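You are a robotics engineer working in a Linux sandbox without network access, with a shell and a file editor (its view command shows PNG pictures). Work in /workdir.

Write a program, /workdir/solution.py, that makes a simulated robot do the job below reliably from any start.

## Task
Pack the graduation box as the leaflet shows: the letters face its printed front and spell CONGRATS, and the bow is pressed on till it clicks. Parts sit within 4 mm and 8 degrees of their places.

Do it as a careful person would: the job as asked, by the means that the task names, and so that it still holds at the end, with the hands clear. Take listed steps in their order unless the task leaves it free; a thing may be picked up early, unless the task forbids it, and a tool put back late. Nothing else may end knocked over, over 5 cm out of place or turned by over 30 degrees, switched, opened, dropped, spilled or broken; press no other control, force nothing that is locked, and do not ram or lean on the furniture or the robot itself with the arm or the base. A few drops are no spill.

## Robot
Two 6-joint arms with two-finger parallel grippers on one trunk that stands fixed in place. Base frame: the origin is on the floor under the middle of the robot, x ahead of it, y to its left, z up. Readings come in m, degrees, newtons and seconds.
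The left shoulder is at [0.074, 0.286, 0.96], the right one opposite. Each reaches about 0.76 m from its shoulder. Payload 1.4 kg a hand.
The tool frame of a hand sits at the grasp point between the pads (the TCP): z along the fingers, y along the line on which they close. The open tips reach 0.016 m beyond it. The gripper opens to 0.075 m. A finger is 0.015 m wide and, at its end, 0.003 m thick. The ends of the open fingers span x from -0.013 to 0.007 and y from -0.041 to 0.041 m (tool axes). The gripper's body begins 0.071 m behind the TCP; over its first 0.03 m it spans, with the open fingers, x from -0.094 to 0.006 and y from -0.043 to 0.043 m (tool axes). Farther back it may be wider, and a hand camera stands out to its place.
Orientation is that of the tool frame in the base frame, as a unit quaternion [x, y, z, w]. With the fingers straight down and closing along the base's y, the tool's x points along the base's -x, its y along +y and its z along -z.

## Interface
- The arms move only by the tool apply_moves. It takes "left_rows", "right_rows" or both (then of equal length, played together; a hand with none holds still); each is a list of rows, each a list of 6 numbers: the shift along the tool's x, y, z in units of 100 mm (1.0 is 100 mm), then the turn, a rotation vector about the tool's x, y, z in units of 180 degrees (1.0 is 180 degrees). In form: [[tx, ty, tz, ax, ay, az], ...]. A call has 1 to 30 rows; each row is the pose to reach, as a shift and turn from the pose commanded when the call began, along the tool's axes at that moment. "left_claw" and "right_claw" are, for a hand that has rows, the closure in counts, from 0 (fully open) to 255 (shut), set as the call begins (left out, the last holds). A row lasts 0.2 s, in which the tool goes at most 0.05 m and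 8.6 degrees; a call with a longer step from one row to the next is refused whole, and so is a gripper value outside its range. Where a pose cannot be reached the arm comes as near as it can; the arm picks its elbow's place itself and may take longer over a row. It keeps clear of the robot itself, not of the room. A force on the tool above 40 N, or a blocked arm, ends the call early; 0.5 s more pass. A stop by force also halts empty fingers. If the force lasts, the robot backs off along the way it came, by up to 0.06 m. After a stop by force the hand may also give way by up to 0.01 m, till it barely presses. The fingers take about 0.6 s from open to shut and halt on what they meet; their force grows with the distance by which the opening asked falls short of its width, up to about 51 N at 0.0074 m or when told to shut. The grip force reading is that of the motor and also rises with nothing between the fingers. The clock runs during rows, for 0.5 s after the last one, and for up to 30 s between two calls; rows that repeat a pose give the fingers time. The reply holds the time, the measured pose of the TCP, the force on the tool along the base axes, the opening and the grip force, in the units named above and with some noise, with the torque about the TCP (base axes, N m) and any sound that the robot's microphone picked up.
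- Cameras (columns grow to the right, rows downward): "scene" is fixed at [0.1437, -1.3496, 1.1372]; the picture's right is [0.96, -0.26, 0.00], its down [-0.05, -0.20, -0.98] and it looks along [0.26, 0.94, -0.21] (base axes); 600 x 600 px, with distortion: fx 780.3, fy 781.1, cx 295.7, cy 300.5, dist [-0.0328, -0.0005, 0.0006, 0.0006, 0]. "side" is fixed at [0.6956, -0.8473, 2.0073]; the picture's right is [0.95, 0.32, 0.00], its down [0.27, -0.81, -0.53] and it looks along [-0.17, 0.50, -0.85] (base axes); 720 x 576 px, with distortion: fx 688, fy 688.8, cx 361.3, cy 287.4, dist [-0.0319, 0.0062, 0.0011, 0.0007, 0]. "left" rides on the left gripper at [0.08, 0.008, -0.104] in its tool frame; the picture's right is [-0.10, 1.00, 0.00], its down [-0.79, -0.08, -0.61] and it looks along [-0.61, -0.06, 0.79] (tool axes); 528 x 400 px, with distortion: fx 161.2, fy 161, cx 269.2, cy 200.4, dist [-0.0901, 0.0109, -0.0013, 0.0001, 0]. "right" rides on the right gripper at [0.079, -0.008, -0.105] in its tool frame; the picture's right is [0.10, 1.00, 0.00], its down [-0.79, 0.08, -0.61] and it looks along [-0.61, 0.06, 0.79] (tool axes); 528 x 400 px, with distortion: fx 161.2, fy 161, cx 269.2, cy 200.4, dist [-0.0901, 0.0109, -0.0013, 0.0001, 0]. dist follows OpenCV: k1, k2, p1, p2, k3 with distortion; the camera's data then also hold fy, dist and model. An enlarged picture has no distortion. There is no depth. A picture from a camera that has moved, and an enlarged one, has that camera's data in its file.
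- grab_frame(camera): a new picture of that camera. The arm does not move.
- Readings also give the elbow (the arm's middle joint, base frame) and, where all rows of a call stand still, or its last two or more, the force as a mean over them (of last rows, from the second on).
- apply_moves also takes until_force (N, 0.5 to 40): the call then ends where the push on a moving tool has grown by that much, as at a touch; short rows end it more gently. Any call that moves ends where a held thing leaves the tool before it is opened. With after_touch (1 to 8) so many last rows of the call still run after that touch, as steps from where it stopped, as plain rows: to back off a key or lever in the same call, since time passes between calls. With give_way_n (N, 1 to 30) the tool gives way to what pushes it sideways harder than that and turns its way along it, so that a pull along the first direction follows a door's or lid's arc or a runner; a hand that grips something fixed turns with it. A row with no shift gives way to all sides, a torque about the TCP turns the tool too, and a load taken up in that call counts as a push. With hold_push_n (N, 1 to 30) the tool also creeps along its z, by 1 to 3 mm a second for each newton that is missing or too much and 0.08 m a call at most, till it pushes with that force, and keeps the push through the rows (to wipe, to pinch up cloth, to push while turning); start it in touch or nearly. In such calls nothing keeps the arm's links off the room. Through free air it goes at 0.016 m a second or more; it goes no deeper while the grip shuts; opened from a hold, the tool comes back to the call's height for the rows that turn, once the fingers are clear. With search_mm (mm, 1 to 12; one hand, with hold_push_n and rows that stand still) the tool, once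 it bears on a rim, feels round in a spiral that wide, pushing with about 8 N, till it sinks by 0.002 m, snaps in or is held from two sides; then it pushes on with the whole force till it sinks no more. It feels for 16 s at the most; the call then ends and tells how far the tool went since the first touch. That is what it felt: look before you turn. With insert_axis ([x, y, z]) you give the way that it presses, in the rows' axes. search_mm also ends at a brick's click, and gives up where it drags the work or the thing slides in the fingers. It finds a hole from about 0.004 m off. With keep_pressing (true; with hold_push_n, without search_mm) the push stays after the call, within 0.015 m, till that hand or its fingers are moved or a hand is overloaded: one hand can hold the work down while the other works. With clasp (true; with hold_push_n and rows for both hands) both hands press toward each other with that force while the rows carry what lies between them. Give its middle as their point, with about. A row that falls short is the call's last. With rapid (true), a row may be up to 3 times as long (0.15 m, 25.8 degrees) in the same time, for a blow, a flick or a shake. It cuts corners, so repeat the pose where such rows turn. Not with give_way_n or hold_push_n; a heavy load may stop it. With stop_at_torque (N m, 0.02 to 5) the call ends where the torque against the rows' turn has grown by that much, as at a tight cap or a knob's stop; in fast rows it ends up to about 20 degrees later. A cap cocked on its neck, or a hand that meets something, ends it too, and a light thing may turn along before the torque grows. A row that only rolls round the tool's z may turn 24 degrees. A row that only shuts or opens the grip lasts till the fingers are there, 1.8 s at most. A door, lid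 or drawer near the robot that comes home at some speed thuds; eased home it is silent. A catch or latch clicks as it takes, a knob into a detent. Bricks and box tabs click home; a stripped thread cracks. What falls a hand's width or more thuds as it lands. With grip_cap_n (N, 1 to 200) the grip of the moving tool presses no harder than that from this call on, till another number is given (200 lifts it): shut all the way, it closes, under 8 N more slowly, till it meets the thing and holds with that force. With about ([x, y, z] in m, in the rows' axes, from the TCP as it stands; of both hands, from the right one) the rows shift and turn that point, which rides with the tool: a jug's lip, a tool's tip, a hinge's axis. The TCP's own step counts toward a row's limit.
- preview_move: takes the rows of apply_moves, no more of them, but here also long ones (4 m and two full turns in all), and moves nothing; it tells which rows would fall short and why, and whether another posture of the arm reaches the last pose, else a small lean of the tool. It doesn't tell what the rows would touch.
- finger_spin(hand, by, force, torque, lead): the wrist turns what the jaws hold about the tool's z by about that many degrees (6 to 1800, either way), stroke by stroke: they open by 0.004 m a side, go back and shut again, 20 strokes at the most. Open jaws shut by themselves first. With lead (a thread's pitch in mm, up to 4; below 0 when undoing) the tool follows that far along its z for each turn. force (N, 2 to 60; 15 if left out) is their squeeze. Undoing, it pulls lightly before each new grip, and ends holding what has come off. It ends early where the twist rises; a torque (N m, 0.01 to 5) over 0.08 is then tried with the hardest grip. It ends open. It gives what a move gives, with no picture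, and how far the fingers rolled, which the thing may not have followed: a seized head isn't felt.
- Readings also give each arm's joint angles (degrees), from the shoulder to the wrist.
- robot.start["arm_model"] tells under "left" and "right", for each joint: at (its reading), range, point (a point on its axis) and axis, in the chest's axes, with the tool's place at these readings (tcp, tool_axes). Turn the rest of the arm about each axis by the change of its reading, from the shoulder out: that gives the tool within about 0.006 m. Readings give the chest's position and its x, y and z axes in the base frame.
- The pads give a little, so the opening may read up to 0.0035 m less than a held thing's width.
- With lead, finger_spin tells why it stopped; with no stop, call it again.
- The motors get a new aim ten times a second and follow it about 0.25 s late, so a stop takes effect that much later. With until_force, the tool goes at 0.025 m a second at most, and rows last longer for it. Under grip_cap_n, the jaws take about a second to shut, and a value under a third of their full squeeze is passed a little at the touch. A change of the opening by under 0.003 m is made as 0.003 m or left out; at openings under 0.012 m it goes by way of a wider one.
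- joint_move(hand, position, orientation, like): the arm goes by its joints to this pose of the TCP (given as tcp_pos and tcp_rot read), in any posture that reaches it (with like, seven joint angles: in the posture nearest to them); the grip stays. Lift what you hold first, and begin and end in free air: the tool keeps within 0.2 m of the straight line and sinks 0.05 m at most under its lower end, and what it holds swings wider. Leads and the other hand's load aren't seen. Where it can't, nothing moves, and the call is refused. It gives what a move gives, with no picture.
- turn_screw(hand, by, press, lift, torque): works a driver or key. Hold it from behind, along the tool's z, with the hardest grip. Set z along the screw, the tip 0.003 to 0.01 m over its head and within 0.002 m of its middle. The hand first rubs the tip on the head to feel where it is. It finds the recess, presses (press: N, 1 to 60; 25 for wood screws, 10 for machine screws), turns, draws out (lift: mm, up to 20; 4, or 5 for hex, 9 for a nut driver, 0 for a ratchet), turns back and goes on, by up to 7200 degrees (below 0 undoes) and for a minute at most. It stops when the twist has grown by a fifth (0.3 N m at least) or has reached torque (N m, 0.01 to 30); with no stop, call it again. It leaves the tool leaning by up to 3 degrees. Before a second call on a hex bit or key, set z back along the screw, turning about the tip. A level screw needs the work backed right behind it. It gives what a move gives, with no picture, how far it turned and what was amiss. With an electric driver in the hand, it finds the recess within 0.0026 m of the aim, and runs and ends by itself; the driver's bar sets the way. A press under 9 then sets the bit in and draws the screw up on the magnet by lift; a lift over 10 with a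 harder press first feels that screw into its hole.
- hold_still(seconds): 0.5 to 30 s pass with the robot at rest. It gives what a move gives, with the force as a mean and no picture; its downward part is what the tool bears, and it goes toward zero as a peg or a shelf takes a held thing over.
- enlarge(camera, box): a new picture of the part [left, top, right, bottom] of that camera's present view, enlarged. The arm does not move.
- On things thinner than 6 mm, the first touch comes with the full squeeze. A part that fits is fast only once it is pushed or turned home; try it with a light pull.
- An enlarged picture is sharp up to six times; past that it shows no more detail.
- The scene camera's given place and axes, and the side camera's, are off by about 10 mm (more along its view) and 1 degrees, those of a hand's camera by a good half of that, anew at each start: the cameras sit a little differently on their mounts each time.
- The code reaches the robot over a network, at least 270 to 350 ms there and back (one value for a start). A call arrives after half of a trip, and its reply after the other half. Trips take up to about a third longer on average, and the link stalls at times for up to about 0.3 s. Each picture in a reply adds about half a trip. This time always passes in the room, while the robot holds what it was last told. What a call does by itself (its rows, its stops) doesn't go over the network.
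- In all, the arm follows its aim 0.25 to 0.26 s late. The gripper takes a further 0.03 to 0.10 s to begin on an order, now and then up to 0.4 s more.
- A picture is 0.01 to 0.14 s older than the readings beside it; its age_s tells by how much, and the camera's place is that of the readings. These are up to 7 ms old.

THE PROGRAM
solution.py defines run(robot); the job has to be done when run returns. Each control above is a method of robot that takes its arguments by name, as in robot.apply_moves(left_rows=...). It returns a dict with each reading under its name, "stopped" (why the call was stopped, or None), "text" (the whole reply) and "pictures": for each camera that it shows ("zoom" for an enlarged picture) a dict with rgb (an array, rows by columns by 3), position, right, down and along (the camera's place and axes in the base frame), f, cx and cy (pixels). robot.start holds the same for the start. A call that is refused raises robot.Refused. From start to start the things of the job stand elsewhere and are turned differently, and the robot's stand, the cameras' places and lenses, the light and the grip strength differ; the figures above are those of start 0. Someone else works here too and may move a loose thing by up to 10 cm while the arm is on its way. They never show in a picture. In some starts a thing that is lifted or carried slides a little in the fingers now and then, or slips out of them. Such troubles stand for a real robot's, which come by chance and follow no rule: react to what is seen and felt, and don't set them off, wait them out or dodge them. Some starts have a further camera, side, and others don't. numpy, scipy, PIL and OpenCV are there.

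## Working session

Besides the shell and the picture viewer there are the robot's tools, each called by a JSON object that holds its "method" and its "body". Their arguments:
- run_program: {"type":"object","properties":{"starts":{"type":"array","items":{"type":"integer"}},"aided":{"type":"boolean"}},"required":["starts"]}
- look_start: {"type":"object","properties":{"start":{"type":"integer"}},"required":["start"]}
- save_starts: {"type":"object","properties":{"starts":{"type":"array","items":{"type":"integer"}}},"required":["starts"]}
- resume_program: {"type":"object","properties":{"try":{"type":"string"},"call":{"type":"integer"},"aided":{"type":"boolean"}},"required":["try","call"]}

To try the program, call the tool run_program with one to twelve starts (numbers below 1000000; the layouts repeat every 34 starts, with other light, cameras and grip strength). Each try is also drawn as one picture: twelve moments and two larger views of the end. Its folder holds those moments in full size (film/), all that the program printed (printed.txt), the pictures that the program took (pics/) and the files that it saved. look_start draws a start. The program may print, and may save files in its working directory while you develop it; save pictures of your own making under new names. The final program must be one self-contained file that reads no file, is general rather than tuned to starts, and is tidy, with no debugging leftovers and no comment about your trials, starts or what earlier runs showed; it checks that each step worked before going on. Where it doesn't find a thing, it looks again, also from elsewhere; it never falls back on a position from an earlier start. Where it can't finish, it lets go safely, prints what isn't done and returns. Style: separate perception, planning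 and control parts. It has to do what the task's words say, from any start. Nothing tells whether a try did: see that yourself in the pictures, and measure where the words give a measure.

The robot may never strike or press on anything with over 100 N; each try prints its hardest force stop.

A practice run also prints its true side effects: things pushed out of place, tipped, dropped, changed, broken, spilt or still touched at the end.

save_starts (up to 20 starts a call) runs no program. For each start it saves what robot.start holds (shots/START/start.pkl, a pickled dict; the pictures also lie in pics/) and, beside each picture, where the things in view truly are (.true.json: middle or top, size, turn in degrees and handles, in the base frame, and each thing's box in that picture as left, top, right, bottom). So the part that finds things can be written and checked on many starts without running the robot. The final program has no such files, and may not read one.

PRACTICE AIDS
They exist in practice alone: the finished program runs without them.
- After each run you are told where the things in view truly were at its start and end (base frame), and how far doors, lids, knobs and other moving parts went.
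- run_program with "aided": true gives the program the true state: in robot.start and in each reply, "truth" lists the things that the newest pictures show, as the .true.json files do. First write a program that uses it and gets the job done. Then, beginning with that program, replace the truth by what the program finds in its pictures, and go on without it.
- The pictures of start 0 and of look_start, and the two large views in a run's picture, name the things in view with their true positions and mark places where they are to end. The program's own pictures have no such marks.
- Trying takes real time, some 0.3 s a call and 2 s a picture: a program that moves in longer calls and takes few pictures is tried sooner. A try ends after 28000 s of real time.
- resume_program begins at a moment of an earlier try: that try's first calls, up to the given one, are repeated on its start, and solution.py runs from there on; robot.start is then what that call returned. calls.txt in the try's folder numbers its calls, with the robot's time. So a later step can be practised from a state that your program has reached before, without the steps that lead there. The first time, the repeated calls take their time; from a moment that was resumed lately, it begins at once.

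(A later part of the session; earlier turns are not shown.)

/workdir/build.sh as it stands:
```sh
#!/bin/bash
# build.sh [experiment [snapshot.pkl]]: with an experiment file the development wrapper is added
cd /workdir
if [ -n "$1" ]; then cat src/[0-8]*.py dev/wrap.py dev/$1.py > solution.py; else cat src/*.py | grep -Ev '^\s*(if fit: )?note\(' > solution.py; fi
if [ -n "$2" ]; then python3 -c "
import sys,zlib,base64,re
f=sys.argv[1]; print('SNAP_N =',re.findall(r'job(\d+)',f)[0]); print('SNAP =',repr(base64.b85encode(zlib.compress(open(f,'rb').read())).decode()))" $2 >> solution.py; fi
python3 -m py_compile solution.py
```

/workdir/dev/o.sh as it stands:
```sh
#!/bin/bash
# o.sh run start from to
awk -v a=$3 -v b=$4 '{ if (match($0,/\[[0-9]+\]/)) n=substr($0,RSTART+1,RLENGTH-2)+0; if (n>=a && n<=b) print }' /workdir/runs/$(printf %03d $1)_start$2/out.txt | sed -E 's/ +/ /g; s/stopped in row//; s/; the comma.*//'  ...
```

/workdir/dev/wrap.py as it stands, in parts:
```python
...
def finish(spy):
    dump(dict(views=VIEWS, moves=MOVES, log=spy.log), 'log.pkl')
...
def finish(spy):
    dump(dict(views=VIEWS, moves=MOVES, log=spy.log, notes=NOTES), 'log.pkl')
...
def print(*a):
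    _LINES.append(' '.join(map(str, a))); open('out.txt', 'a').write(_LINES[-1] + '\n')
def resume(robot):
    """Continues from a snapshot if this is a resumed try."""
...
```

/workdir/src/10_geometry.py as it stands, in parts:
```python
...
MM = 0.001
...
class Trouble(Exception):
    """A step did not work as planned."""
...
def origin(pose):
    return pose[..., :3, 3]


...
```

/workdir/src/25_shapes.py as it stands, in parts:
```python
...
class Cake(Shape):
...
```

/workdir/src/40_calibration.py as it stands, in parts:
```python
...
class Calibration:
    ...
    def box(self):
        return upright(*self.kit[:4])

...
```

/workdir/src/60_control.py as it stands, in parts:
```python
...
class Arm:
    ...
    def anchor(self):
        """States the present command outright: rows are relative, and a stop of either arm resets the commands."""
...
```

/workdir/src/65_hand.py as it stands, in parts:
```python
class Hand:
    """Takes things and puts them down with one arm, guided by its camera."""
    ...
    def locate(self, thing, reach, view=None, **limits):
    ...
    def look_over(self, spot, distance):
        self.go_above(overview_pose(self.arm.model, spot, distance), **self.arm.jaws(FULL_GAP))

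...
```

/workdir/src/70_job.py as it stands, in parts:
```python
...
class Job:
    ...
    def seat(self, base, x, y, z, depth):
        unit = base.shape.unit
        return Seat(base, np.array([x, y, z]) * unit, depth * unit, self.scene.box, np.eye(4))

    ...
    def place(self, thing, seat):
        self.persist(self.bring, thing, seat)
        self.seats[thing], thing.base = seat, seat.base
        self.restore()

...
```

```bash
cd /workdir/dev; ./o.sh 85 92 590 680 130; grep -E '^==' ../runs/085_start92/out.txt | tail -17
```

```text
[591] hold chocolate sup 0.84 n 196 d -1.5 0.2 0.8 | -1.1 0.6 -1.2 | truth 2.5 0.2 0.7 yaw 22.4
[592] locate box sup 0.98 n 157 d 0.3 0.8 0.5 | -0.1 -0.1 -0.2 | truth 0.8 -0.9 -0.7 yaw -89.5
[592] miss chocolate max 3.4 z 35.2 35.2
[593] hover chocolate err 0.6 -0.7 1.3 | -0.2 -0.3 -0.2 gap 39.3 grip 1.1 F 0.3 -0.3 0.3 J3 74
[595] hold chocolate sup 0.86 n 196 d -1.6 0.2 0.9 | -1.1 0.6 -1.3 | truth 0.9 0.2 -0.5 yaw -22.4
[596] locate box sup 0.99 n 140 d -0.5 0.0 -0.3 | -0.0 0.0 -0.0 | truth 0.3 -0.8 -1.0 yaw -89.5
[596] miss chocolate max 1.2 z 1.6 1.6
[597] seated chocolate err -2.2 -0.3 0.9 | 0.1 0.5 -0.1 gap 39.3 grip 0.3 F -0.2 1.2 1.2 J3 74
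[599] hold chocolate sup 0.78 n 133 d -1.3 0.6 0.6 | -0.1 0.7 -0.6 | truth 1.5 -0.0 -0.9 yaw -22.0
[599] miss chocolate max 2.3 z 0.5 0.5
[602] locate chocolate sup 0.74 n 230 d 0.9 -3.7 -0.6 | 0.0 0.0 -2.2 | truth 2.4 0.2 -1.4 yaw -22.2
[602] result chocolate 1.8 -0.6 -0.6 yaw -1.6 True
== pick C right tilt 24 cost 6.2 
[608] locate pick C sup 1.00 n 71 d -1.8 0.5 -1.3 | -0.2 -0.0 1.7 | truth 4.2 0.4 -2.2 yaw -89.3
[610] locate pick C sup 1.00 n 131 d -1.4 -0.2 0.8 | -0.1 -0.1 -0.1 | truth 2.7 0.4 -1.4 yaw -89.4
[612] down pick C err 0.1 0.5 0.5 | 0.0 0.0 0.0 gap 43.0 grip 0.1 F 0.6 -0.3 1.1 J3 103
[614] locate pick C sup 1.00 n 129 d 0.5 0.3 -0.2 | -0.1 -0.5 -0.7 | truth 2.9 0.7 -1.6 yaw 89.9
[615] gripped pick C err 0.1 0.3 0.6 | 0.1 -0.1 1.0 gap 26.7 grip 9.8 F 0.4 1.1 -0.3 J3 104
[620] hold pick C sup 0.95 n 121 d -1.0 -0.5 -0.1 | -1.2 2.7 0.6 | truth 1.7 1.3 -1.1 yaw -89.9
[621] locate box sup 0.98 n 226 d -0.5 -1.3 0.5 | -0.0 0.1 -0.0 | truth 0.7 0.9 -0.5 yaw -89.6
[622] locate chocolate sup 0.82 n 253 d -0.4 2.5 0.3 | -0.1 0.1 -0.0 | truth 1.4 1.5 -0.5 yaw -22.3
[622] miss pick C max 1.9 z 35.3 35.3
[623] hover pick C err 0.5 -0.8 1.2 | 0.3 0.1 -0.2 gap 26.7 grip 9.9 F 2.9 2.4 0.0 J3 73
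[625] hold pick C sup 0.97 n 118 d -0.9 -0.4 -0.3 | -1.0 2.8 -0.1 | truth 2.1 1.2 -0.6 yaw 89.5
[626] locate box sup 0.98 n 215 d -0.5 -0.1 -0.2 | -0.0 0.1 -0.1 | truth 0.3 0.8 -0.7 yaw -89.6
[627] locate chocolate sup 0.74 n 233 d 0.3 -0.2 -0.1 | -0.3 0.1 -0.2 | truth 1.1 1.2 -0.9 yaw -22.5
[627] miss pick C max 1.0 z 0.6 0.6
[628] seated pick C err 0.0 0.2 -0.1 | -0.1 0.1 0.0 gap 26.7 grip 9.5 F -0.6 0.2 0.2 J3 76
[630] hold pick C sup 0.97 n 87 d 0.3 -0.1 0.1 | -0.4 -0.5 0.3 | truth 1.5 1.1 -0.4 yaw 90.0
[630] locate chocolate sup 0.75 n 165 d -0.4 -0.1 -0.1 | -0.1 0.3 0.2 | truth 0.8 1.0 -0.9 yaw -22.3
[630] miss pick C max 1.5 z 0.4 0.4
[631] seated pick C err 1.0 0.3 1.2 | 0.0 -0.3 -0.3 gap 26.7 grip 9.4 F -3.3 -1.8 0.8 J3 70
[633] hold pick C sup 0.96 n 74 d -0.4 -0.1 0.2 | -0.3 0.3 0.9 | truth 1.2 1.1 -1.3 yaw -89.3
[633] locate chocolate sup 0.75 n 193 d 0.5 0.9 -0.1 | -0.1 0.0 3.6 | truth 1.2 1.0 -1.0 yaw -21.7
[633] miss pick C max 0.1 z 1.9 1.9
[636] locate pick C sup 1.00 n 131 d 0.3 -0.5 0.5 | -0.9 3.3 0.1 | truth 1.0 0.8 -0.2 yaw -89.2
[636] result pick C 175.0 -62.1 -0.5 yaw 0.4 False
== pick C left tilt 28 cost 2.0 
[642] locate pick C sup 0.95 n 79 d -0.6 0.1 0.4 | -0.2 3.9 -0.2 | truth 2.8 1.2 0.1 yaw -89.4
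[644] locate pick C sup 0.99 n 127 d -3.7 -0.8 0.2 | -1.4 3.0 -0.0 | truth 1.2 1.0 0.3 yaw -89.5
[646] down pick C err 1.3 -0.4 1.7 | -0.2 -0.4 0.2 gap 43.5 grip 0.0 F -0.2 -0.8 1.0 J3 70
[648] locate pick C sup 0.89 n 124 d -1.7 -1.0 -0.2 | -0.8 2.0 0.7 | truth 1.0 0.7 0.0 yaw -88.8
[649] gripped pick C err 1.5 -1.6 1.4 | -0.5 -0.4 -0.6 gap 26.7 grip 13.5 F 0.5 0.2 0.6 J3 70
[654] hold pick C sup 0.79 n 123 d -2.1 2.0 -0.0 | 3.2 2.2 -0.0 | truth 1.2 1.2 -0.4 yaw -89.6
[655] locate box sup 0.95 n 172 d 1.4 0.6 -0.9 | 0.2 0.1 0.1 | truth 1.7 1.3 -1.6 yaw -89.6
[656] locate chocolate sup 0.75 n 238 d -0.0 -0.5 -0.2 | 0.1 -0.2 0.1 | truth 0.7 1.5 -1.2 yaw -22.4
[656] miss pick C max 4.4 z 21.7 21.7
[657] hover pick C err -0.1 -1.1 1.6 | 0.1 -0.1 -0.1 gap 26.7 grip 13.3 F -0.1 -0.6 0.4 J3 90
[659] hold pick C sup 0.88 n 121 d -2.9 2.3 -0.3 | 3.7 3.8 0.2 | truth 0.7 1.5 -1.0 yaw -89.5
[660] locate box sup 0.98 n 126 d -0.1 -0.2 -0.2 | 0.2 0.1 -0.0 | truth 1.6 1.1 -1.8 yaw -89.6
[661] locate chocolate sup 0.79 n 223 d -0.1 0.1 -0.2 | 0.2 0.2 0.0 | truth 0.7 1.3 -1.6 yaw -22.4
[661] miss pick C max 1.0 z 1.9 1.9
[662] seated pick C err -1.0 -0.2 2.0 | -0.0 0.1 -0.1 gap 26.7 grip 13.1 F 0.0 0.7 0.9 J3 94
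[664] hold pick C sup 0.89 n 88 d -1.4 -0.3 -0.0 | -0.4 0.2 0.0 | truth 0.9 0.3 -1.5 yaw -89.9
[664] locate chocolate sup 0.71 n 160 d -0.6 -0.4 -0.1 | -0.0 0.5 -0.2 | truth 1.2 0.9 -1.7 yaw 22.4
[664] miss pick C max 2.5 z 2.2 2.2
[665] seated pick C err -0.1 -1.1 1.5 | 0.2 -0.2 -0.2 gap 26.7 grip 12.7 F -3.2 0.0 0.6 J3 88
[667] hold pick C sup 0.99 n 70 d -1.4 2.0 0.1 | 3.2 0.3 -0.3 | truth 0.8 0.7 -0.4 yaw 89.9
[667] locate chocolate sup 0.76 n 184 d -0.3 0.9 0.1 | -0.1 0.2 2.2 | truth 0.8 0.9 -1.6 yaw -22.4
[667] miss pick C max 0.7 z 1.1 1.1
[670] locate pick C sup 0.97 n 127 d 0.1 0.4 0.7 | 4.5 0.8 0.6 | truth 1.0 0.8 -0.1 yaw -89.5
[670] result pick C 1.8 0.4 0.6 yaw 0.0 True
== pick O right tilt 24 cost 6.3 
[676] locate pick O sup 0.98 n 120 d -1.6 0.4 -0.8 | -1.0 -0.1 1.9 | truth 3.4 0.6 -1.8 yaw -89.1
[678] locate pick O sup 1.00 n 181 d -1.1 -0.2 0.3 | -0.3 0.0 -0.1 | truth 2.3 0.6 -1.4 yaw -89.2
[680] down pick O err 0.8 -0.1 0.6 | 0.1 -0.2 -0.0 gap 43.7 grip 0.1 F 0.6 0.2 1.2 J3 89
== chocolate cake left tilt 58 cost 10.5 lean 0 hand 58 -> table lean 0
== chocolate cake left tilt 44 cost 6.4 
== pick C right tilt 24 cost 6.2 
== pick C left tilt 28 cost 2.0 
== pick O right tilt 24 cost 6.3 
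== pick O left tilt 28 cost 2.0 
== pick N right tilt 36 cost 9.8 
== pick G right tilt 28 cost 3.7 
== pick R right tilt 24 cost 3.4 
== pick R left tilt 28 cost 2.1 
== pick A right tilt 32 cost 7.9 
== pick T right tilt 28 cost 2.5 
== pick S right tilt 24 cost 1.5 
== pick G right tilt 40 cost 1.6 lean 0 hand 40 -> table lean 0
== lid left tilt 48 cost 6.8 lean 0 hand 48 -> table lean 0
== lid left tilt 16 cost 1.8 
== bow left tilt 28 cost 1.4 
```

```bash
cd /workdir/dev; for s in 92 56; do echo; grep -E '^==|miss' ../runs/085_start$s/out.txt | awk '/^==/{printf "\n%s %s %s t%s:", $2,$3,$4,$6; next} {for(i=1;i<=NF;i++) if($i=="max") printf " %s", $(i+1)}' | grep pick; done
```

```text
pick C right t24: 1.9 1.0 1.5 0.1
pick C left t28: 4.4 1.0 2.5 0.7
pick O right t24: 0.6 0.3 0.7 0.7
pick O left t28: 0.3 2.6 4.3 2.1 0.5 1.2 0.9
pick N right t36: 1.9 1.3 0.8 0.7
pick G right t28: 5.4 2.1 2.4 1.0 0.5 0.6
pick R right t24: 0.5 0.5 1.2 1.0
pick R left t28: 5.5 3.1 4.1 1.7 2.3 0.9
pick A right t32: 1.7 1.1 1.7 1.0
pick T right t28: 2.0 1.2 1.0 0.3
pick S right t24: 2.3 0.6 1.3 0.3
pick G right t40:

pick C right t28: 6.0 0.5 0.9 0.7
pick C left t32: 3.5 2.3 0.5 7.1 2.3 1.9 7.2 0.6 0.7 0.9
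pick O right t24: 1.9 0.8 0.5 0.5
pick O left t36: 2.2 1.5 0.7 0.6 0.7
pick N right t36: 3.0 1.8 1.2 9.2 3.6 2.0 3.6 2.9 1.0 6.0 3.0 2.2 2.4 2.8 2.5 1.2 0.8 0.5
pick G right t28: 4.8 2.3 1.6 1.4 0.7 0.7
pick R right t28: 4.2 5.7 3.5 0.5 1.0 0.7
pick R left t28: 4.2 2.0 2.0 1.7 0.6 1.8 0.7
pick A right t28: 4.0 2.5 0.6 0.7 1.0
pick A left t28: 2.9 1.9 2.7 0.5 0.4 0.6
pick T right t28: 3.7 1.1 1.4 0.2
pick S right t24: 3.5 1.4 1.7 0.3
pick C left t44:
pick R left t32:
```

```bash
cd /workdir; sed -n 1,330p src/55_moves.py
```

```text
# ======================================================================================
# Planning: grasps, moves and paths
# ======================================================================================

HOVER, AWKWARD = 0.04, 16
FAR_OFF, RAKE_STROKE, RAKE_PLAY = 0.7, 0.05, 0.018
PRESSING_FORCES = range(4, 32, 3)
TILTS = np.r_[np.arange(4, 53, 4), 54, 56, 58, 60, 62, 66, 70, 74, 77] * DEG
BACK_TILTS = np.array([-20, -12, -4]) * DEG
ALL_TILTS = np.arange(-40, 57, 4) * DEG


def twists(shape):
    return turn(Z, np.arange(shape.symmetry) * 2 * np.pi / shape.symmetry)


def opening(thing):
    grip = thing.shape.grip
    return min(FULL_GAP, grip.width * thing.shape.unit + grip.slack * MM * (1.3 if has_fallen(thing.pose) else 2))


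def letting_go(thing):
    grip = thing.shape.grip
    return min(FULL_GAP, grip.width * thing.shape.unit + 2 * (grip.slack - 3) * MM)


def upright_grasps(shape):
    grip = shape.grip
    x, y, azimuth, cost, tilt = np.array([[*spot, tilt] for spot in grip.spots for tilt in np.r_[BACK_TILTS, TILTS]]).T
    hands = tool_pose(np.c_[x, y, 0 * x] * shape.unit, azimuth, tilt) @ shift(*-PAD)
    limits = (grip.height + np.array([-grip.deeper, grip.higher])) * shape.unit
    heights = np.clip(CAMERA_RADIUS + 3 * MM - carry(hands, CAMERA)[:, 2], *limits)
    hands[:, 2, 3] += np.maximum(heights, grip.floor * shape.unit - carry(hands, TIP)[:, 2])
    return hands, cost + 2 * (tilt < 0)


def lying_grasps(shape, pose):
    """Grasps at every tilt round each line along which the jaws can shut, with the fingertips not below the part."""
    axes = shape.jaw_axes @ pose[:3, :3].T
    x, y, z = np.repeat(axes[np.abs(axes[:, 2]) < 0.65], len(ALL_TILTS), 0).T
    hands = upright(*carry(pose, [0, 0, shape.grip.height * shape.unit]), np.arctan2(-x, y)) @ turn(X, np.arcsin(z))
    hands = hands @ turn(Y, np.pi - np.resize(ALL_TILTS, len(x))) @ shift(*-PAD)
    tips = carry(hands, lattice(FINGER[0, 1:3], np.array([-0.5, 0.5]) * shape.grip.width * shape.unit, FINGER[0, :1]))
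    hands[:, 2, 3] += np.maximum(carry(pose, shape.corners)[:, 2].min() - tips[..., 2].min(1), 0)
    return inverse(pose) @ hands, (z / 0.25) ** 2


def grasps(shape, pose):
    """How a part can be taken from that pose: the hand in its frame, for each of its turns and each style, and their costs."""
    hands, cost = lying_grasps(shape, pose) if has_fallen(pose) else upright_grasps(shape)
    clear = Thing("part", shape, np.eye(4)).distance(carry(hands, CAMERA)) > CAMERA_RADIUS + 4 * MM
    return twists(shape)[:, None] @ hands[clear], cost[clear]


def awkwardness(model, hands):
    """How badly the arm stands at these poses; infinite out of reach."""
    joints = model.joints(hands, 2)
    margin = np.minimum(joints - JOINT_LOW, JOINT_HIGH - joints).min(-1)
    radial = model.azimuth(origin(hands))
    swing = np.abs(wrap(np.arctan2(-hands[..., 0, 1], hands[..., 1, 1]) - radial))
    cost = ((np.pi - lean(hands)) / (40 * DEG)) ** 2 + (swing / (60 * DEG)) ** 2 + 2 * ramp(margin, 8 * DEG, 0) ** 2
    cost += 5 * ramp(joints[..., 2], 80 * DEG, JOINT_LOW[2]) ** 2 + 3 * ramp(model.sign * radial, 55 * DEG, 85 * DEG)
    return np.where((margin > 0) & (swing < 100 * DEG) & (np.abs(radial) < 85 * DEG), cost, np.inf)


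def crowding(hands, gap, obstacles, table):
    """How close the hand comes to things at these poses; infinite where it would touch them."""
    centres, radii = hand_balls(gap)
    points = carry(hands, centres)
    near = [thing for thing in obstacles if length(origin(hands) - thing.middle).min(initial=1) < thing.shape.radius + 0.2]
    gaps = np.array([(distance - radii).min(-1) for distance in [points[..., 2] - table] + [thing.distance(points) for thing in near]])
    return np.where(gaps.min(0) > MM, np.sum(4 * ramp(gaps, 10 * MM, 0) ** 3, 0), np.inf)


@dataclass
class Seat:
    """A part's place: a point of its base, how deep it goes in there, and the thing that it lines up with."""

    base: Thing
    point: np.ndarray
    depth: float
    guide: Thing
    attitude: np.ndarray

    @classmethod
    def on_table(cls, pose, attitude):
        spot = Thing("table", None, pose)
        return cls(spot, np.zeros(3), 0.01, spot, attitude)

    @property
    def pose(self):
        return upright(*carry(self.base.pose, self.point), heading(self.guide.pose)) @ self.attitude

    def holds(self, thing):
        miss = inverse(self.pose) @ thing.pose
        turned = thing.shape.symmetry <= 2 and abs(wrap(heading(miss), np.pi)) > 6 * DEG or lean(miss) > 2.5 * DEG
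        return length(origin(miss)[:2]) < 4.5 * MM + thing.shape.wobble * thing.shape.pivot * MM and abs(miss[2, 3]) < 4 * MM and not turned


@dataclass
class Move:
    """The arm that is to move a thing, the pose of its hand in the thing's frame, and where it goes."""

    side: str
    grasp: np.ndarray
    cost: float
    seat: Seat = None
    is_drag: bool = False


class Planner:
    def __init__(self, scene, models):
        self.scene, self.models, self.dead_ends = scene, models, []

    def nearest(self, thing, sides=("left", "right")):
        return min(sides, key=lambda side: length(self.models[side].base - thing.middle))

    def hand_costs(self, side, hands, gap, thing):
        model, cost = self.models[side], np.full(hands.shape[:-2], np.inf)
        within = (hands[..., 2, 2] < -0.3) & (np.abs(hands[..., 2, 1]) < 0.66)
        cost[within] = awkwardness(model, hands[within]) + 0.2 * awkwardness(model, shift(z=0.6 * HOVER) @ hands[within])
        within = np.isfinite(cost)
        cost[within] += crowding(hands[within], gap, self.scene.others(thing), self.scene.table)
        for pose in self.dead_ends:
            turned = 3 - np.sum(hands[..., :3, :3] * pose[:3, :3], (-1, -2))
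            cost += 4 * np.exp(-(apart(hands, pose) / 0.03) ** 2 - turned / (12 * DEG) ** 2)
        return cost

    def costs(self, thing, hands, gap):
        return np.array([self.hand_costs(side, hands, gap, thing) for side in self.models])

    def taking(self, thing, pose):
        """For each arm, each turn and each style of grasp, the cost of taking the thing from that pose."""
        shape, (hands, cost) = thing.shape, grasps(thing.shape, pose)
        hands = hands[:1] if has_fallen(pose) else hands
        return cost + self.costs(thing, pose @ hands, opening(thing)) + np.resize(shape.grip.turn_costs, (len(hands), 1))

    def putting(self, thing, seat, source):
        """For each arm and each style of grasp at the source, the cost of putting the thing into the seat."""
        hands, cost = grasps(thing.shape, source)
        cost = cost + bool(seat.base.shape) * thing.shape.blindness(hands) + 3 * ramp(np.pi - lean(seat.pose @ hands), 54 * DEG, 66 * DEG)
        return np.min(cost + self.costs(thing, seat.pose @ hands, letting_go(thing)), 1, keepdims=True)

    def cheapest(self, thing, costs):
        arm, twist, style = np.unravel_index(np.argmin(costs), costs.shape)
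        return Move(list(self.models)[arm], grasps(thing.shape, thing.pose)[0][twist, style], costs.min())

    def transfer(self, thing, seat):
        return replace(self.cheapest(thing, self.taking(thing, thing.pose) + self.putting(thing, seat, thing.pose)), seat=seat)

    def drag(self, thing, goal):
        """A move along the table that keeps one grasp all the way, best at the end that has farthest to go."""
        costs, hands = [], grasps(thing.shape, thing.pose)[0]
        for pose in slide(goal, thing.pose, 4):
            self.scene.move(thing, pose)
            costs.append(self.taking(thing, pose))
        travel = length(carry(goal @ hands, PAD) - carry(thing.pose @ hands, PAD))
        move = self.cheapest(thing, np.mean(costs, 0) + 8 * ramp(travel / travel.max(), 0.7, 0))
        return replace(move, seat=Seat.on_table(goal, np.eye(4)), is_drag=True)

    def fetching(self, thing, seat):
        """The drag that brings a small thing nearer to an arm; its cost includes the move on to the seat."""
        ways = turn(Z, self.models[self.nearest(thing)].azimuth(thing.middle) + np.array([-30, 0, 30]) * DEG)[:, :3, 0]
        putting, best = self.putting(thing, seat, thing.pose), Move(None, None, np.inf)
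        for goal in shift(*-np.r_[0.035 * ways, 0.07 * ways].T) @ thing.pose:
            if self.room(thing.shape, slide(thing.pose, goal, 5), self.scene.others(thing)).min() > 4 * MM:
                move = self.drag(thing, goal)
                move.cost = 0.3 * move.cost + np.min(self.taking(thing, goal) + putting)
                best = move if move.cost < best.cost else best
        return best

    def raking(self, thing):
        """The move that brings the lid over a thing that stands too far off, and the way in which to draw both."""
        lid, model, best = self.scene.lid, self.models[self.nearest(thing)], (Move(None, None, np.inf), None)
        if lid.base or thing not in self.scene.loose_things or length((thing.middle - model.base)[:2]) < FAR_OFF:
            return best
        inside = np.array(Lid.HALF) * lid.shape.unit - thing.shape.radius - RAKE_PLAY
        for slant, quarters, share in lattice(np.arange(-45, 46, 15) * DEG, [0, 1], np.linspace(-1, 1, 5)):
            frame = upright(*thing.middle[:2], self.scene.table, model.azimuth(thing.middle) + slant)
            pose, way = frame @ upright(*np.roll(inside, int(quarters)) * [-1, share], 0, quarters * np.pi / 2), -frame[:3, 0]
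            room = self.room(lid.shape, slide(pose, shift(*(RAKE_PLAY + RAKE_STROKE) * way) @ pose, 5), self.scene.others(thing, lid)).min()
            if room > 5 * MM:
                move = self.transfer(lid, Seat.on_table(pose, np.eye(4)))
                move.cost += 8 * slant ** 2 + 5 * ramp(room, 0.03, 0)
                best = (move, way) if move.cost < best[0].cost else best
        return best

    def attitude(self, side, thing, hold, goal):
        """How to turn and tip a thing at its goal, as it lies in the hand, so that the arm stands well, and the cost of that."""
        axis = np.r_[inverse(hold)[:2, 1], 0]
        shares = np.linspace(-1, 1, 5)
        turns = twists(thing.shape)[:, None] @ screw(np.outer(shares * thing.shape.most_lean, np.r_[0, 0, 0, axis]))
        cost = self.hand_costs(side, goal @ turns @ inverse(hold), letting_go(thing), thing) + 3 * np.abs(shares)
        return turns[np.unravel_index(np.argmin(cost), cost.shape)], cost.min()

    def refuges(self, side, thing, hold):
        """Seats that a thing can be put into as it lies in the hand: the handiest two of each kind."""
        attitudes = [turn(X, 25 * DEG), turn(X, 90 * DEG)] * bool(thing.shape.patch) + [thing.pose]
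        for seats in [self.stands(thing)] + [self.tipped_seats(thing, attitude) for attitude in attitudes]:
            costs = [self.attitude(side, thing, hold, seat.pose)[1] for seat in seats]
            yield from (seats[index] for index in np.argsort(costs)[:2] if np.isfinite(costs[index]))

    def pressing(self, thing):
        """The arm that is to press on top of the thing with shut fingers, and the pose of its hand."""
        top, choices = carry(thing.pose, [0, 0, thing.shape.height]), []
        for side, model in self.models.items():
            hands = tool_pose(top, model.azimuth(top), TILTS) @ shift(*-TIP)
            choices += zip(self.hand_costs(side, hands, 0, thing), itertools.repeat(side), hands)
        return min(choices, key=lambda choice: choice[0])[1:]

    def room(self, shape, poses, obstacles):
        """At each pose, the least distance from the part's footprint to the table's edge and to the obstacles."""
        rims = carry(poses, shape.footprint)
        edge = depth_in(self.scene.outline, rims[..., :2])
        return np.min([edge] + [thing.beside(rims) for thing in obstacles], 0).min(-1)

    def hazard(self, thing, poses):
        """The cost of carrying a thing that may slip to these places: a long way, or near the table's edge."""
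        return 8 * apart(poses, thing.pose) + 8 * ramp(depth_in(self.scene.outline, origin(poses)[..., :2]), 0.16, 0.03) ** 2

    def free_places(self, thing, reserved):
        """Places to set the thing down, those first that are handy for an arm and near to it."""
        yaws = [0] if thing.shape.symmetry > 2 else np.arange(0, 180, 30) * DEG
        x, y, yaw = lattice(np.arange(0.25, 0.7, 0.03), np.arange(-0.66, 0.67, 0.03), yaws).T
        poses = upright(x, y, self.scene.table, yaw)
        room = self.room(thing.shape, poses, self.scene.others(thing) + list(reserved))
        handy = np.min([np.abs(length(np.c_[x, y] - model.base[:2]) - 0.38) for model in self.models.values()], 0)
        order = np.argsort(handy + 0.04 * self.hazard(thing, poses) - 2 * np.minimum(room, 0.05))
        return poses[order[room[order] > 0.02]]

    def table_seats(self, thing, reserved=()):
        """The handiest free places, and some of all the others."""
        places = self.free_places(thing, reserved)
        return [Seat.on_table(place, np.eye(4)) for place in np.r_[places[:24], places[24::len(places) // 24 + 1]]]

    def tipped_seats(self, thing, attitude):
        """Seats on the table in which the thing is tipped as in that pose, facing all ways."""
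        corners = carry(attitude, thing.shape.corners)
        attitude = shift(*-corners.mean(0)[:2], -corners[:, 2].min()) @ attitude
        return [Seat.on_table(place, turn(Z, yaw) @ attitude)
                for place in self.free_places(thing, ())[:48:6] for yaw in np.arange(0, 360, 30) * DEG]

    def stands(self, thing):
        """Seats in which the thing can wait upright. A round thing rights itself when it is set down tipped."""
        if not isinstance(thing.shape, Pick):
            return self.tipped_seats(thing, turn(X, 25 * DEG)) if has_fallen(thing.pose) else self.table_seats(thing)
        unit, taken = thing.shape.unit, [pick.base for pick in self.scene.picks]
        return [Seat(cake, np.array([0, 0, Cake.HOLE_FLOOR * unit]), Cake.HOLE_DEPTH * unit, self.scene.box, turn(Z, yaw))
                for cake in self.scene.cakes if cake not in taken for yaw in np.arange(0, 180, 30) * DEG]

    def stopover(self, thing, seats, goals=()):
        """The move to the best of the seats on the way to any of the goals; its cost is that of both moves."""
        def left_in(seat):
            return seat.pose if has_fallen(seat.pose) else thing.shape.levelled(seat.pose)

        taking, best = self.taking(thing, thing.pose), Move(None, None, np.inf)
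        if not seats or not np.isfinite(taking).any():
            return best
        onward = np.min([self.putting(thing, goal, left_in(seats[0])) for goal in goals], 0) if goals else 0
        hazards = self.hazard(thing, np.array([seat.pose for seat in seats]))
        for seat, hazard in zip(seats, hazards - hazards.min()):
            cost = np.min(self.taking(thing, left_in(seat)) + onward) + hazard
            if cost + taking.min() < best.cost:
                move = self.cheapest(thing, cost + taking + self.putting(thing, seat, thing.pose))
                best = replace(move, seat=seat) if move.cost < best.cost else best
        return best

    def next_move(self, thing, seat):
        """The move straight to the seat or, where that is awkward, one to a place from which it is easier."""
        fallen, move = has_fallen(thing.pose), self.transfer(thing, seat)
        if fallen and not isinstance(thing.shape, Pick):
            move.cost = np.inf
        if move.cost > 7 and thing in self.scene.loose_things and not fallen:
            other = self.fetching(thing, seat)
            move = other if other.cost + 1 < move.cost else move
        if move.cost > 10:
            other = self.stopover(thing, self.stands(thing), [seat])
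            move = other if other.cost + 2 < move.cost else move
        for attitude in (turn(X, 90 * DEG), thing.pose):
            if fallen and move.cost > 10:
                other = self.stopover(thing, self.tipped_seats(thing, attitude), self.stands(thing))
                move = other if other.cost + 6 < move.cost else move
        return move

    def tow(self, insert, seat):
        """How to draw the insert nearer with shut fingers in a hole: the arm, the hand's path and where it ends."""
        side = self.nearest(insert)
        model, putting, best = self.models[side], self.putting(insert, seat, insert.pose), (np.inf, None, None, None)
        holes = carry(insert.pose, np.c_[SLOTS, np.full(len(SLOTS), 3)] * insert.shape.unit)
        swings, tilts = np.meshgrid(np.array([-20, 0, 20]) * DEG, TILTS, indexing="ij")
        for hole, slant in itertools.product(holes[np.argsort(length(holes - model.base))[:4]], np.arange(-100, 101, 20) * DEG):
            way = -turn(Z, model.azimuth(hole) + slant)[:3, 0]
            tips = hole + np.arange(0, 0.17, 0.02)[:, None] * way
            hands = tool_pose(tips[:, None, None], model.azimuth(tips)[:, None, None] + swings, tilts) @ shift(*-TIP)
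            costs = self.hand_costs(side, hands, 0, insert)
            for count, pose in enumerate(trail(insert.pose, tips + 0.022 * way, 0.012), 2):
                worst = costs[:count].min(2).max(0)
                if not np.isfinite(worst.min()) or self.room(insert.shape, pose, self.scene.others(insert)) < 0:
                    break
                taking = self.taking(insert, pose)
                cost = 0.5 * worst.min() + min(taking.min(), 15) + min(np.min(taking + putting), 12)
                cost += 20 * max(length(origin(pose) - model.base), 0.6)
                if cost < best[0] and count > 3:
                    chosen = np.argmin(worst)
                    best = cost, side, hands[np.arange(count), chosen, costs[:count, chosen].argmin(1)], pose
        return best[1:]

    def swept(self, thing, goal):
        return [Thing(thing.name, thing.shape, pose) for pose in slide(thing.pose, goal, 7)]

    def clearing(self, thing, goal):
        """The move that takes a thing out of the box's way, and leaves room to set down an insert that lies far off."""
        insert, reserved = self.scene.insert, self.swept(self.scene.box, goal)
        if not insert.base and self.taking(insert, insert.pose).min() > 2:
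            reserved += [replace(insert, pose=pose) for pose in self.free_places(insert, reserved)[:1]]
        return self.stopover(thing, self.table_seats(thing, reserved))

    def freeing(self, thing):
        """The loose thing that most hinders the hand in taking this one, and the move that takes it away."""
        scene, (hands, styles) = self.scene, grasps(thing.shape, thing.pose)
        loose = [other for other in scene.cakes + [scene.bow, scene.lid] if other is not thing and not scene.stack_on(other)]
        costs = styles + np.min([awkwardness(model, thing.pose @ hands) for model in self.models.values()], 0)
        hands, costs = thing.pose @ hands[np.isfinite(costs)], costs[np.isfinite(costs)]
        costs += crowding(hands, opening(thing), scene.others(thing, *loose), scene.table)
        if loose and np.isfinite(costs).any():
            hindrance = np.array([np.minimum(crowding(hands, opening(thing), [other], 0), 12 if other.base else 3) for other in loose])
            costs += hindrance.sum(0)
            best = np.argmin(costs)
```

```bash
cd /workdir; cmp solution.py keep/final_081.py && echo same; sed -n '535,562p' runs/084_start92/calls.txt | awk '{printf "%s:%s:%s ", $1,$2,substr($4,1,3)}'; echo; sed -n '595,612p' runs/085_start92/calls.txt | awk '{printf "%s:%s:%s ", $1,$2,substr($4,1,3)}'; echo; sed -n '/^class Shape/,/^class Box/p;/^class Cake/,/^class /p' src/25_shapes.py
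```

```text
same
535:934.6:joi 536:941.4:app 537:943.2:app 538:943.5:enl 539:945.2:enl 540:950.1:app 541:951.3:app 542:951.6:enl 543:952.1:enl 544:954.4:app 545:956.5:app 546:957.7:app 547:958.0:enl 548:958.5:enl 549:960.8:app 550:962.0:app 551:962.3:enl 552:963.9:app 553:966.4:app 554:966.7:enl 555:971.5:app 556:972.5:joi 557:979.3:app 558:980.3:joi 559:984.6:app 560:984.9:enl 561:989.5:app 562:989.8:enl 
595:1026.8:enl 596:1027.3:enl 597:1029.5:app 598:1030.8:app 599:1031.1:enl 600:1032.7:app 601:1035.1:app 602:1035.4:enl 603:1040.4:app 604:1041.4:joi 605:1047.8:app 606:1048.9:joi 607:1053.1:app 608:1053.4:enl 609:1058.1:app 610:1058.4:enl 611:1060.8:app 612:1062.7:app 
class Shape:
    """A part whose outline shows as the end of one colour."""

    colour = plan_colour = None
    plan_height, least_score, least_support, usable_support, sure_support = 0, 0.55, 0.5, 0, 0.75
    plan_yaws, least_points, tolerance, blind_tilt = np.arange(0, 180, 3) * DEG, 30, 2.2 * MM, 90 * DEG
    # A small part may fall over. It is then found by a patch of its tint: its radius and the height of its middle.
    patch, finding_support, spins, jaw_axes = None, 0.7, np.array([0, 22]) * DEG, circle(1, 0)
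    symmetry, berth, most_lean, wobble, pivot, steadiness = 2, 15 * MM, 1.5 * DEG, 0.4 * DEG, 0, 0
    is_hand = is_springy = snug = False
    rise = 2.5 * MM
    # The room that it takes, as upright columns: x, y, half length, half width, rounding, top.
    COLUMNS = []

    def __init__(self, scale=1.0, tint=None):
        self.unit, self.tint = scale * MM, tint
        self.columns = np.array(self.COLUMNS) * self.unit
        self.footprint = np.concatenate([np.zeros((1, 3))] + [rectangle(half_x, half_y, 0, 8) + circle(rounding, 0, x, y, 32)
                                                              for x, y, half_x, half_y, rounding, _ in self.columns[:1]])
        self.solids = [solid * self.unit for solid in self.build()]
        self.screens = [planes_of(solid * self.unit) for solid in self.opaque()]
        self.corners = np.concatenate(self.solids + [np.zeros((1, 3))])
        self.height, self.radius = self.corners[:, 2].max(), length(self.corners[:, :2]).max()

    def build(self):
        """Its convex pieces."""
        return []

    def opaque(self):
        """The pieces that hide what is behind them."""
        return self.build()

    def hides(self, camera, points):
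        return np.any([np.zeros(len(points), bool)] + [pierce(planes, camera, points) for planes in self.screens], 0)

    def pattern(self, x, y):
        """Where the plan colour is and where it is not, seen from above."""
        radius = np.hypot(x, y)
        return radius < 18, (radius > 29) & (radius < 35)

    def contour(self, view, pose):
        """Points of its edges, their normals in the picture, and the colour that ends there."""
        return [(*silhouette(view, pose, self.solids), self.colour)]

    def levelled(self, pose):
        """The upright pose that leaves the pivot where it is."""
        height = self.pivot * self.unit
        return upright(*carry(pose, [0, 0, height]), heading(pose)) @ shift(z=-height)

    def swung(self, pose):
        """Poses into which it may turn as the fingers shut on it, or as it misses its seat."""
        return []

    def blindness(self, hands):
        """The cost of seating it with these grasps: seen too much from the side, it is hard to tell how far away it is."""
        return 0.6 * np.maximum(np.pi - lean(hands) - self.blind_tilt, 0) / DEG

    def entry(self, pose, depth, arm_base):
        """The poses that it passes on its way down into a seat."""
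        return []

    def from_plan(self, views, pose):
        """The pose that a match of its pattern stands for."""
        return pose

    def settle(self, views, pose, reach):
        """A first guess that is near enough for the fit of the edges."""
        return pose


class Fingers(Shape):
    is_hand = True

    def contour(self, view, pose):
        points, normals = silhouette(view, pose, finger_solids(view.gap))
        tips = points[:, 2] > -0.04
        return [(points[tips], normals[tips], "finger")]


class Box(Shape):
class Cake(Shape):
    colour, plan_colour = "crumb", "not table"
    plan_height, plan_yaws, least_score, least_support = 30, [0.0], 0.25, 0.35
    COLUMNS = [(0, 0, 0, 0, 22.5, 31), (0, 0, 0, 0, 18, 37), (0, 0, 0, 0, 11, 40)]
    # It is held best by its flat sides, where the lines of icing end.
    grip = Grip([(0, 0, 0, 0), (-5, 0, 0, 3)], 24, 15, 43.7, 200, higher=7, squash=1, turn_costs=(0, 5, 5))
    symmetry, patch, least_points, blind_tilt = 24, (21, 29), 70, 45 * DEG
    most_lean, is_springy = 6 * DEG, True
    LEAST_ICING, HOLE_FLOOR, HOLE_DEPTH = 0.15, 20, 20
    DOME = np.array([[21.7, 20.5], [22.4, 23.8], [22.1, 29.6], [17.1, 36.9], [9, 39]])
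    SPOKE, SPOKE_RADIUS = np.array([[6.1, 39.8], [12.2, 38.7], [17.3, 36.3], [21.4, 30.8]]), 1.4

    def build(self):
        return [lathe(*self.DOME), lathe((19, 0), self.DOME[0])]

    def spokes(self, offset=0.0, radii=(9, 12, 15.5, 18.5)):
        """Points on the eight lines of icing, or that angle beside them."""
        profile = np.c_[radii, np.zeros(len(radii)), np.interp(radii, *self.SPOKE.T)]
        return carry(turn(Z, np.arange(8) * np.pi / 4 + offset), profile).reshape(-1, 3) * self.unit

    def icing(self, views, poses):
        return contrast(views, "blue", self.spokes(), self.spokes(np.pi / 8), poses)

    def settle(self, views, pose, reach=12 * MM):
        return climb(lambda poses: self.icing(views, poses), pose, reach, 1.5 * MM, 22.5 * DEG, 7.5 * DEG)

    def contour(self, view, pose):
        radii = np.linspace(*self.SPOKE[[0, -1], 0], 8)
        points = self.spokes(radii=radii)
        along = unit_length(self.spokes(radii=radii + 0.1 * np.sign(radii.mean() - radii)) - points)
        camera = carry(inverse(pose), origin(view.pose))
        rays = unit_length(camera - points)
        facing = np.sum(unit_length(points - [0, 0, 12 * self.unit]) * rays, 1) > 0.45
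        across, is_end = unit_length(np.cross(along, rays)), np.resize(np.isin(radii, radii[[0, -1]]), len(points))
        (dome, cup), from_above = self.solids, camera[2] > self.DOME[0, 1] * self.unit
        edges = [(*silhouette(view, pose, [dome], [] if from_above else [cup]), self.colour)]
        if unit_length(camera)[2] < 0.75:
            edges.append((*silhouette(view, pose, [cup], [dome] if from_above else []), "any"))
        for side in (1, -1):
            rim = points + side * self.SPOKE_RADIUS * self.unit * across * np.where(is_end, 0.3, 1)[:, None]
            normals = np.where(is_end[:, None], picture_normals(view, pose, rim, across, along),
                               picture_normals(view, pose, rim, along, -side * across))
            edges.append((rim[facing], normals[facing], self.colour))
        return edges


class Bow(Shape):
```

```bash
cd /workdir; cp -r src src_bak_085; cat > dev/x14.py <<'E'
def run(robot):
    import traceback
    try:
        spy, job = resume(robot)
        for arm in job.arms.values(): arm.command = arm.motors + arm.lag; arm.anchor()
        sc = job.scene
        h = job.hands[job.active]; h.look_over(origin(sc.box.pose), 0.28); h.locate(sc.box, 14 * MM)
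        for cake in job.cakes: h.locate(cake, 6 * MM, rise=0.1 * MM)
        pick = sc.picks[0]
        _n = [0]; _put = Hand.put
        def put(self, seat):
            _n[0] += 1
            if _n[0] > 3: raise Trouble('enough')
            return _put(self, seat)
        Hand.put = put
        job.place(pick, job.seat(job.cakes[0], 0, 0, Cake.HOLE_FLOOR, Cake.HOLE_DEPTH)); _b.print('DONE')
    except Trouble as e: _b.print('TROUBLE', e)
    except Exception as e: print(traceback.format_exc()); _b.print('CRASH', repr(e)[:100])
    finally: finish(_b._SPY)
E
./build.sh x14 runs/085_start92/job602.pkl
```

```text
(no output)
```

{"method": "resume_program", "body": {"try": "runs/084_start92", "call": 554, "aided": true}}

```text
start 92: the program ran to its end; ended at 1273 s after 220 calls; force stops 0; side effects: grad letter c is still touched; picture: runs/086_start92/film.png
truly, at the start (base frame, m): graduation gift box middle [0.654, 0.072, 0.756], turned -88.0 degrees; card insert middle [0.716, -0.241, 0.761], turned 86.0 degrees; chocolate bite cake middle [0.688, 0.631, 0.763], turned 38.0 degrees; lemon bite cake middle [0.454, 0.578, 0.763], turned -160.0 degrees; red velvet bite cake middle [0.503, 0.049, 0.763], turned 100.0 degrees; lemon bite cake middle [0.473, 0.303, 0.763], turned -34.0 degrees; lemon bite cake middle [0.467, 0.417, 0.763], turned -114.0 degrees; red velvet bite cake middle [0.554, 0.385, 0.763], turned -76.0 degrees; lemon bite cake middle [0.512, 0.208, 0.763], turned 16.0 degrees; chocolate bite cake middle [0.511, 0.499, 0.763], turned 69.0 degrees; red letter pick middle [0.485, -0.218, 0.775], turned -89.0 degrees; orange letter pick middle [0.537, -0.266, 0.775], turned -89.0 degrees; yellow letter pick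 middle [0.483, -0.12, 0.775], turned -89.0 degrees; green letter pick middle [0.535, -0.168, 0.775], turned -89.0 degrees; teal letter pick middle [0.486, -0.267, 0.775], turned -89.0 degrees; blue letter pick middle [0.534, -0.119, 0.775], turned -89.0 degrees
truly, at the end (base frame, m): graduation gift box middle [0.518, 0.075, 0.756], turned -88.0 degrees; card insert middle [0.518, 0.075, 0.765], turned 93.0 degrees; chocolate bite cake middle [0.491, -0.015, 0.772], turned -24.0 degrees; lemon bite cake middle [0.547, 0.106, 0.767], turned 160.0 degrees; red velvet bite cake middle [0.551, 0.046, 0.767], turned 70.0 degrees; lemon bite cake middle [0.554, -0.012, 0.767], turned -65.0 degrees; lemon bite cake middle [0.482, 0.161, 0.767], turned -155.0 degrees; red velvet bite cake middle [0.483, 0.103, 0.767], turned -155.0 degrees; lemon bite cake middle [0.487, 0.045, 0.767], turned -5.0 degrees; chocolate bite cake middle [0.545, 0.165, 0.767], turned 25.0 degrees; red letter pick middle [0.494, -0.014, 0.833], turned -56.0 degrees; orange letter pick middle [0.538, -0.266, 0.775], turned -89.0 degrees; yellow letter pick middle [0.483, -0.12, 0.775], turned -89.0 degrees; green letter pick middle [0.535, -0.168, 0.775], turned -89.0 degrees; teal letter pick middle [0.487, -0.267, 0.775], turned -89.0 degrees; blue letter pick middle [0.534, -0.119, 0.775], turned -89.0 degrees
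[635] lost chocolate cake; TROUBLE enough
```

```bash
cd /workdir; ./build.sh; cd dev; ./keep.sh; ls ../runs | tail -1; ./o.sh 86 92 554 640 130; sed -n '/^class Fit/,/^def candidates/p' ../src/30_vision.py | head -150
```

```text
086_start92
[608] locate box sup 0.95 n 235 d 0.7 -0.1 0.5 | -0.0 0.1 0.3 | truth 2.0 1.0 -0.5 yaw -89.3
[609] locate chocolate sup 0.78 n 213 d 0.0 -0.3 -0.4 | -0.1 0.0 0.1 | truth 1.7 0.6 -0.3 yaw -22.2
[610] locate lemon cake sup 0.69 n 201 d -1.6 1.0 0.4 | 0.1 0.0 0.5 | truth 2.1 0.6 -0.3 yaw -22.3
[611] locate red velvet sup 0.79 n 185 d 0.3 -0.4 -0.3 | 0.2 -0.0 0.2 | truth 2.0 1.4 -0.3 yaw -22.0
[612] locate lemon cake sup 0.66 n 178 d 0.3 -0.7 0.1 | 0.1 -0.1 -0.5 | truth 2.9 1.2 -0.2 yaw -21.6
[613] locate lemon cake sup 0.64 n 248 d 2.4 -1.9 -0.8 | 0.2 -0.1 0.1 | truth 1.3 -0.0 -0.3 yaw -22.1
[614] locate red velvet sup 0.86 n 235 d 1.0 -0.6 0.0 | -0.0 -0.2 -0.6 | truth 2.3 0.9 -0.2 yaw -22.2
[615] locate lemon cake sup 0.66 n 211 d 0.9 0.5 0.5 | 0.2 -0.2 15.5 | truth 2.4 1.0 -0.2 yaw -22.3
== pick C right tilt 24 cost 6.2 
[621] locate pick C sup 1.00 n 71 d -2.0 0.3 -1.0 | -0.1 0.0 1.8 | truth 4.0 0.2 -2.0 yaw -89.2
[623] locate pick C sup 1.00 n 131 d -1.2 0.2 0.6 | -0.2 0.0 -0.3 | truth 2.8 0.5 -1.4 yaw -89.6
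[625] down pick C err -0.1 -1.3 0.0 | -0.3 0.0 0.0 gap 43.0 grip 0.0 F 1.4 0.3 0.9 J3 104
[627] locate pick C sup 0.99 n 132 d 0.3 -0.3 -0.1 | -0.5 -0.3 -0.9 | truth 3.0 0.5 -1.5 yaw 89.5
[628] gripped pick C err 0.0 -0.8 0.0 | -0.4 -0.1 1.1 gap 26.7 grip 10.2 F -0.7 -0.6 1.0 J3 104
[633] hold pick C sup 0.95 n 119 d -0.9 0.4 -0.3 | 0.3 2.7 0.7 | truth 1.9 0.9 -1.0 yaw 89.4
[634] locate box sup 0.97 n 232 d -1.3 -0.5 -0.0 | -0.0 0.1 0.0 | truth 0.8 0.5 -0.6 yaw -89.3
[635] locate chocolate sup 0.26 n 244 d 5.4 7.3 0.4 | -0.5 0.3 4.1 | truth 2.8 7.9 4.1 yaw -17.8
[635] LOST chocolate cake
class Fit:
    """A pose, the share of the contour's points that lie on edges, and that share for its ends or its sides alone."""

    pose: np.ndarray
    information: np.ndarray
    support: float
    weakest: float
    points: int

    @property
    def trust(self):
        """A long thing that has been shifted lengthways still fits well at its sides."""
        return min(self.support, self.weakest + 0.2)

    @property
    def evidence(self):
        """For comparing attitudes, which show more or less of the contour."""
        return (self.support - 0.35) * self.points


def visible_contour(view, shape, pose, blockers):
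    for points, normals, colour in shape.contour(view, pose):
        world = carry(pose, points)
        pixels = view.project(world)[0]
        keep = view.contains(pixels) if shape.is_hand else view.shows(pixels)
        for blocker in blockers:
            keep &= ~blocker.hides(origin(view.pose), world)
        if keep.any():
            yield points[keep], normals[keep], colour


def fit_shape(views, shape, pose, spread, reaches, blockers=(), prior=None):
    """Moves the shape onto the edges of the pictures.

    The spread is how far it may differ from the prior, in its own axes. Each of the reaches is
    one round, in which edges are looked for that far from the shape's contour.
    """
    prior = pose if prior is None else prior
    stiffness = np.diag(1 / np.square(spread))
    for reach in reaches:
        matches = []
        for view in views:
            for points, normals, colour in visible_contour(view, shape, pose, blockers):
                pixels, depth = view.project(carry(pose, points))
                edges, found = find_edges(view, colour, pixels, normals, max(2.5, reach * view.focal / depth.mean()))
                matches.append((view, points, normals, edges, found))
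        for _ in range(3):
            information, pull = np.zeros((6, 6)), stiffness @ unscrew(inverse(pose) @ prior)
            outward, close = np.zeros((0, 3)), np.zeros(0, bool)
            for view, points, normals, edges, found in matches:
                pixels, depth = view.project(carry(pose, points))
                zoom = view.focal / depth
                miss = np.sum((edges - pixels) * normals, 1)
                slope = np.c_[normals, -np.sum(normals * (pixels - view.centre), 1) / view.focal] * zoom[:, None]
                slope = slope @ view.pose[:3, :3].T @ pose[:3, :3]
                noise = 0.35 + zoom * reach / 6
                outward, close = np.r_[outward, slope], np.r_[close, found & (np.abs(miss) < 2 * noise)]
                slope = np.c_[slope, np.cross(points, slope)]
                weight = found * min(1, 40 / (found.sum() + 1)) / (noise ** 2 + miss ** 2)
                information += slope.T @ (weight[:, None] * slope)
                pull += slope.T @ (weight * miss)
            pose = pose @ screw(np.linalg.solve(information + stiffness, pull))
    ends = np.abs(outward[:, 0]) > np.abs(outward[:, 1])
    weakest = min((close[part].sum() + 2) / (part.sum() + 2) for part in (ends, ~ends))
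    return Fit(pose, information, close.sum() / max(len(close), 1), weakest, len(close))


def contrast(views, colour, marked, blank, poses):
    """For each pose, the colour's mean at the marked points less that at the blank ones."""
    means = []
    for points in (marked, blank):
        amount, count = 0.0, 0.2 * len(points)
        for view in views:
            pixels = view.project(carry(poses, points))[0]
            seen = view.shows(pixels)
            amount, count = amount + np.sum(seen * sample(view.colour(colour), pixels), -1), count + seen.sum(-1)
        means.append((amount, count - 0.2 * len(points), count))
    (on, on_count, on_full), (off, off_count, off_full) = means
    trust = np.minimum(on_count / on_full, off_count / off_full)
    return trust * (on / np.maximum(on_count, 1) - off / np.maximum(off_count, 1))


def climb(score, pose, reach, step, yaw_reach, yaw_step):
    """The pose nearby with the best score, from a coarse grid and a finer one."""
    for spans in ((reach, step, yaw_reach, yaw_step), (step, step / 3, yaw_step, yaw_step / 3)):
        shifts, yaws = (np.arange(-span, span + by / 2, by) for span, by in (spans[:2], spans[2:]))
        x, y, yaw = lattice(shifts, shifts, yaws).T
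        poses = pose @ upright(x, y, 0, yaw)
        pose = poses[np.argmax(score(poses))]
    return pose


PLAN_CELL = 3 * MM
PLAN_X, PLAN_Y = np.arange(0.1, 1.0, PLAN_CELL), np.arange(-0.8, 0.8, PLAN_CELL)


def plan_map(views, colour, height):
    """Where the views agree that the colour is at this height; one half where none shows anything."""
    points = lattice(PLAN_X, PLAN_Y, [height])
    layers = []
    for view in views:
        pixels = view.project(points)[0]
        ray = points - origin(view.pose)
        seen = view.shows(pixels) & (length(ray[:, :2]) < -1.9 * ray[:, 2])
        layers.append(np.where(seen, sample(view.colour(colour), pixels), np.nan))
    layers = np.sort(layers, 0)
    lowest = np.take_along_axis(layers, np.isfinite(layers).sum(0, keepdims=True) // 4, 0)
    return np.nan_to_num(lowest, nan=0.5).astype(np.float32).reshape(len(PLAN_X), len(PLAN_Y))


def pattern_scores(views, shape, table):
    """For each of the shape's yaws and each spot of the plan, how well its pattern shows."""
    plan = plan_map(views, shape.plan_colour, table + shape.plan_height * shape.unit)
    reach = int(1.25 * shape.radius / PLAN_CELL) + 3
    x, y = np.mgrid[-reach:reach + 1, -reach:reach + 1] * PLAN_CELL / shape.unit
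    scores = []
    for yaw in shape.plan_yaws:
        inside, outside = shape.pattern(x * np.cos(yaw) + y * np.sin(yaw), y * np.cos(yaw) - x * np.sin(yaw))
        scores.append(cv2.filter2D(plan, -1, (inside / inside.sum() - outside / outside.sum()).astype(np.float32)))
    return np.array(scores)


def candidates(views, shape, table, count=1, allowed=None, contents=None):
```

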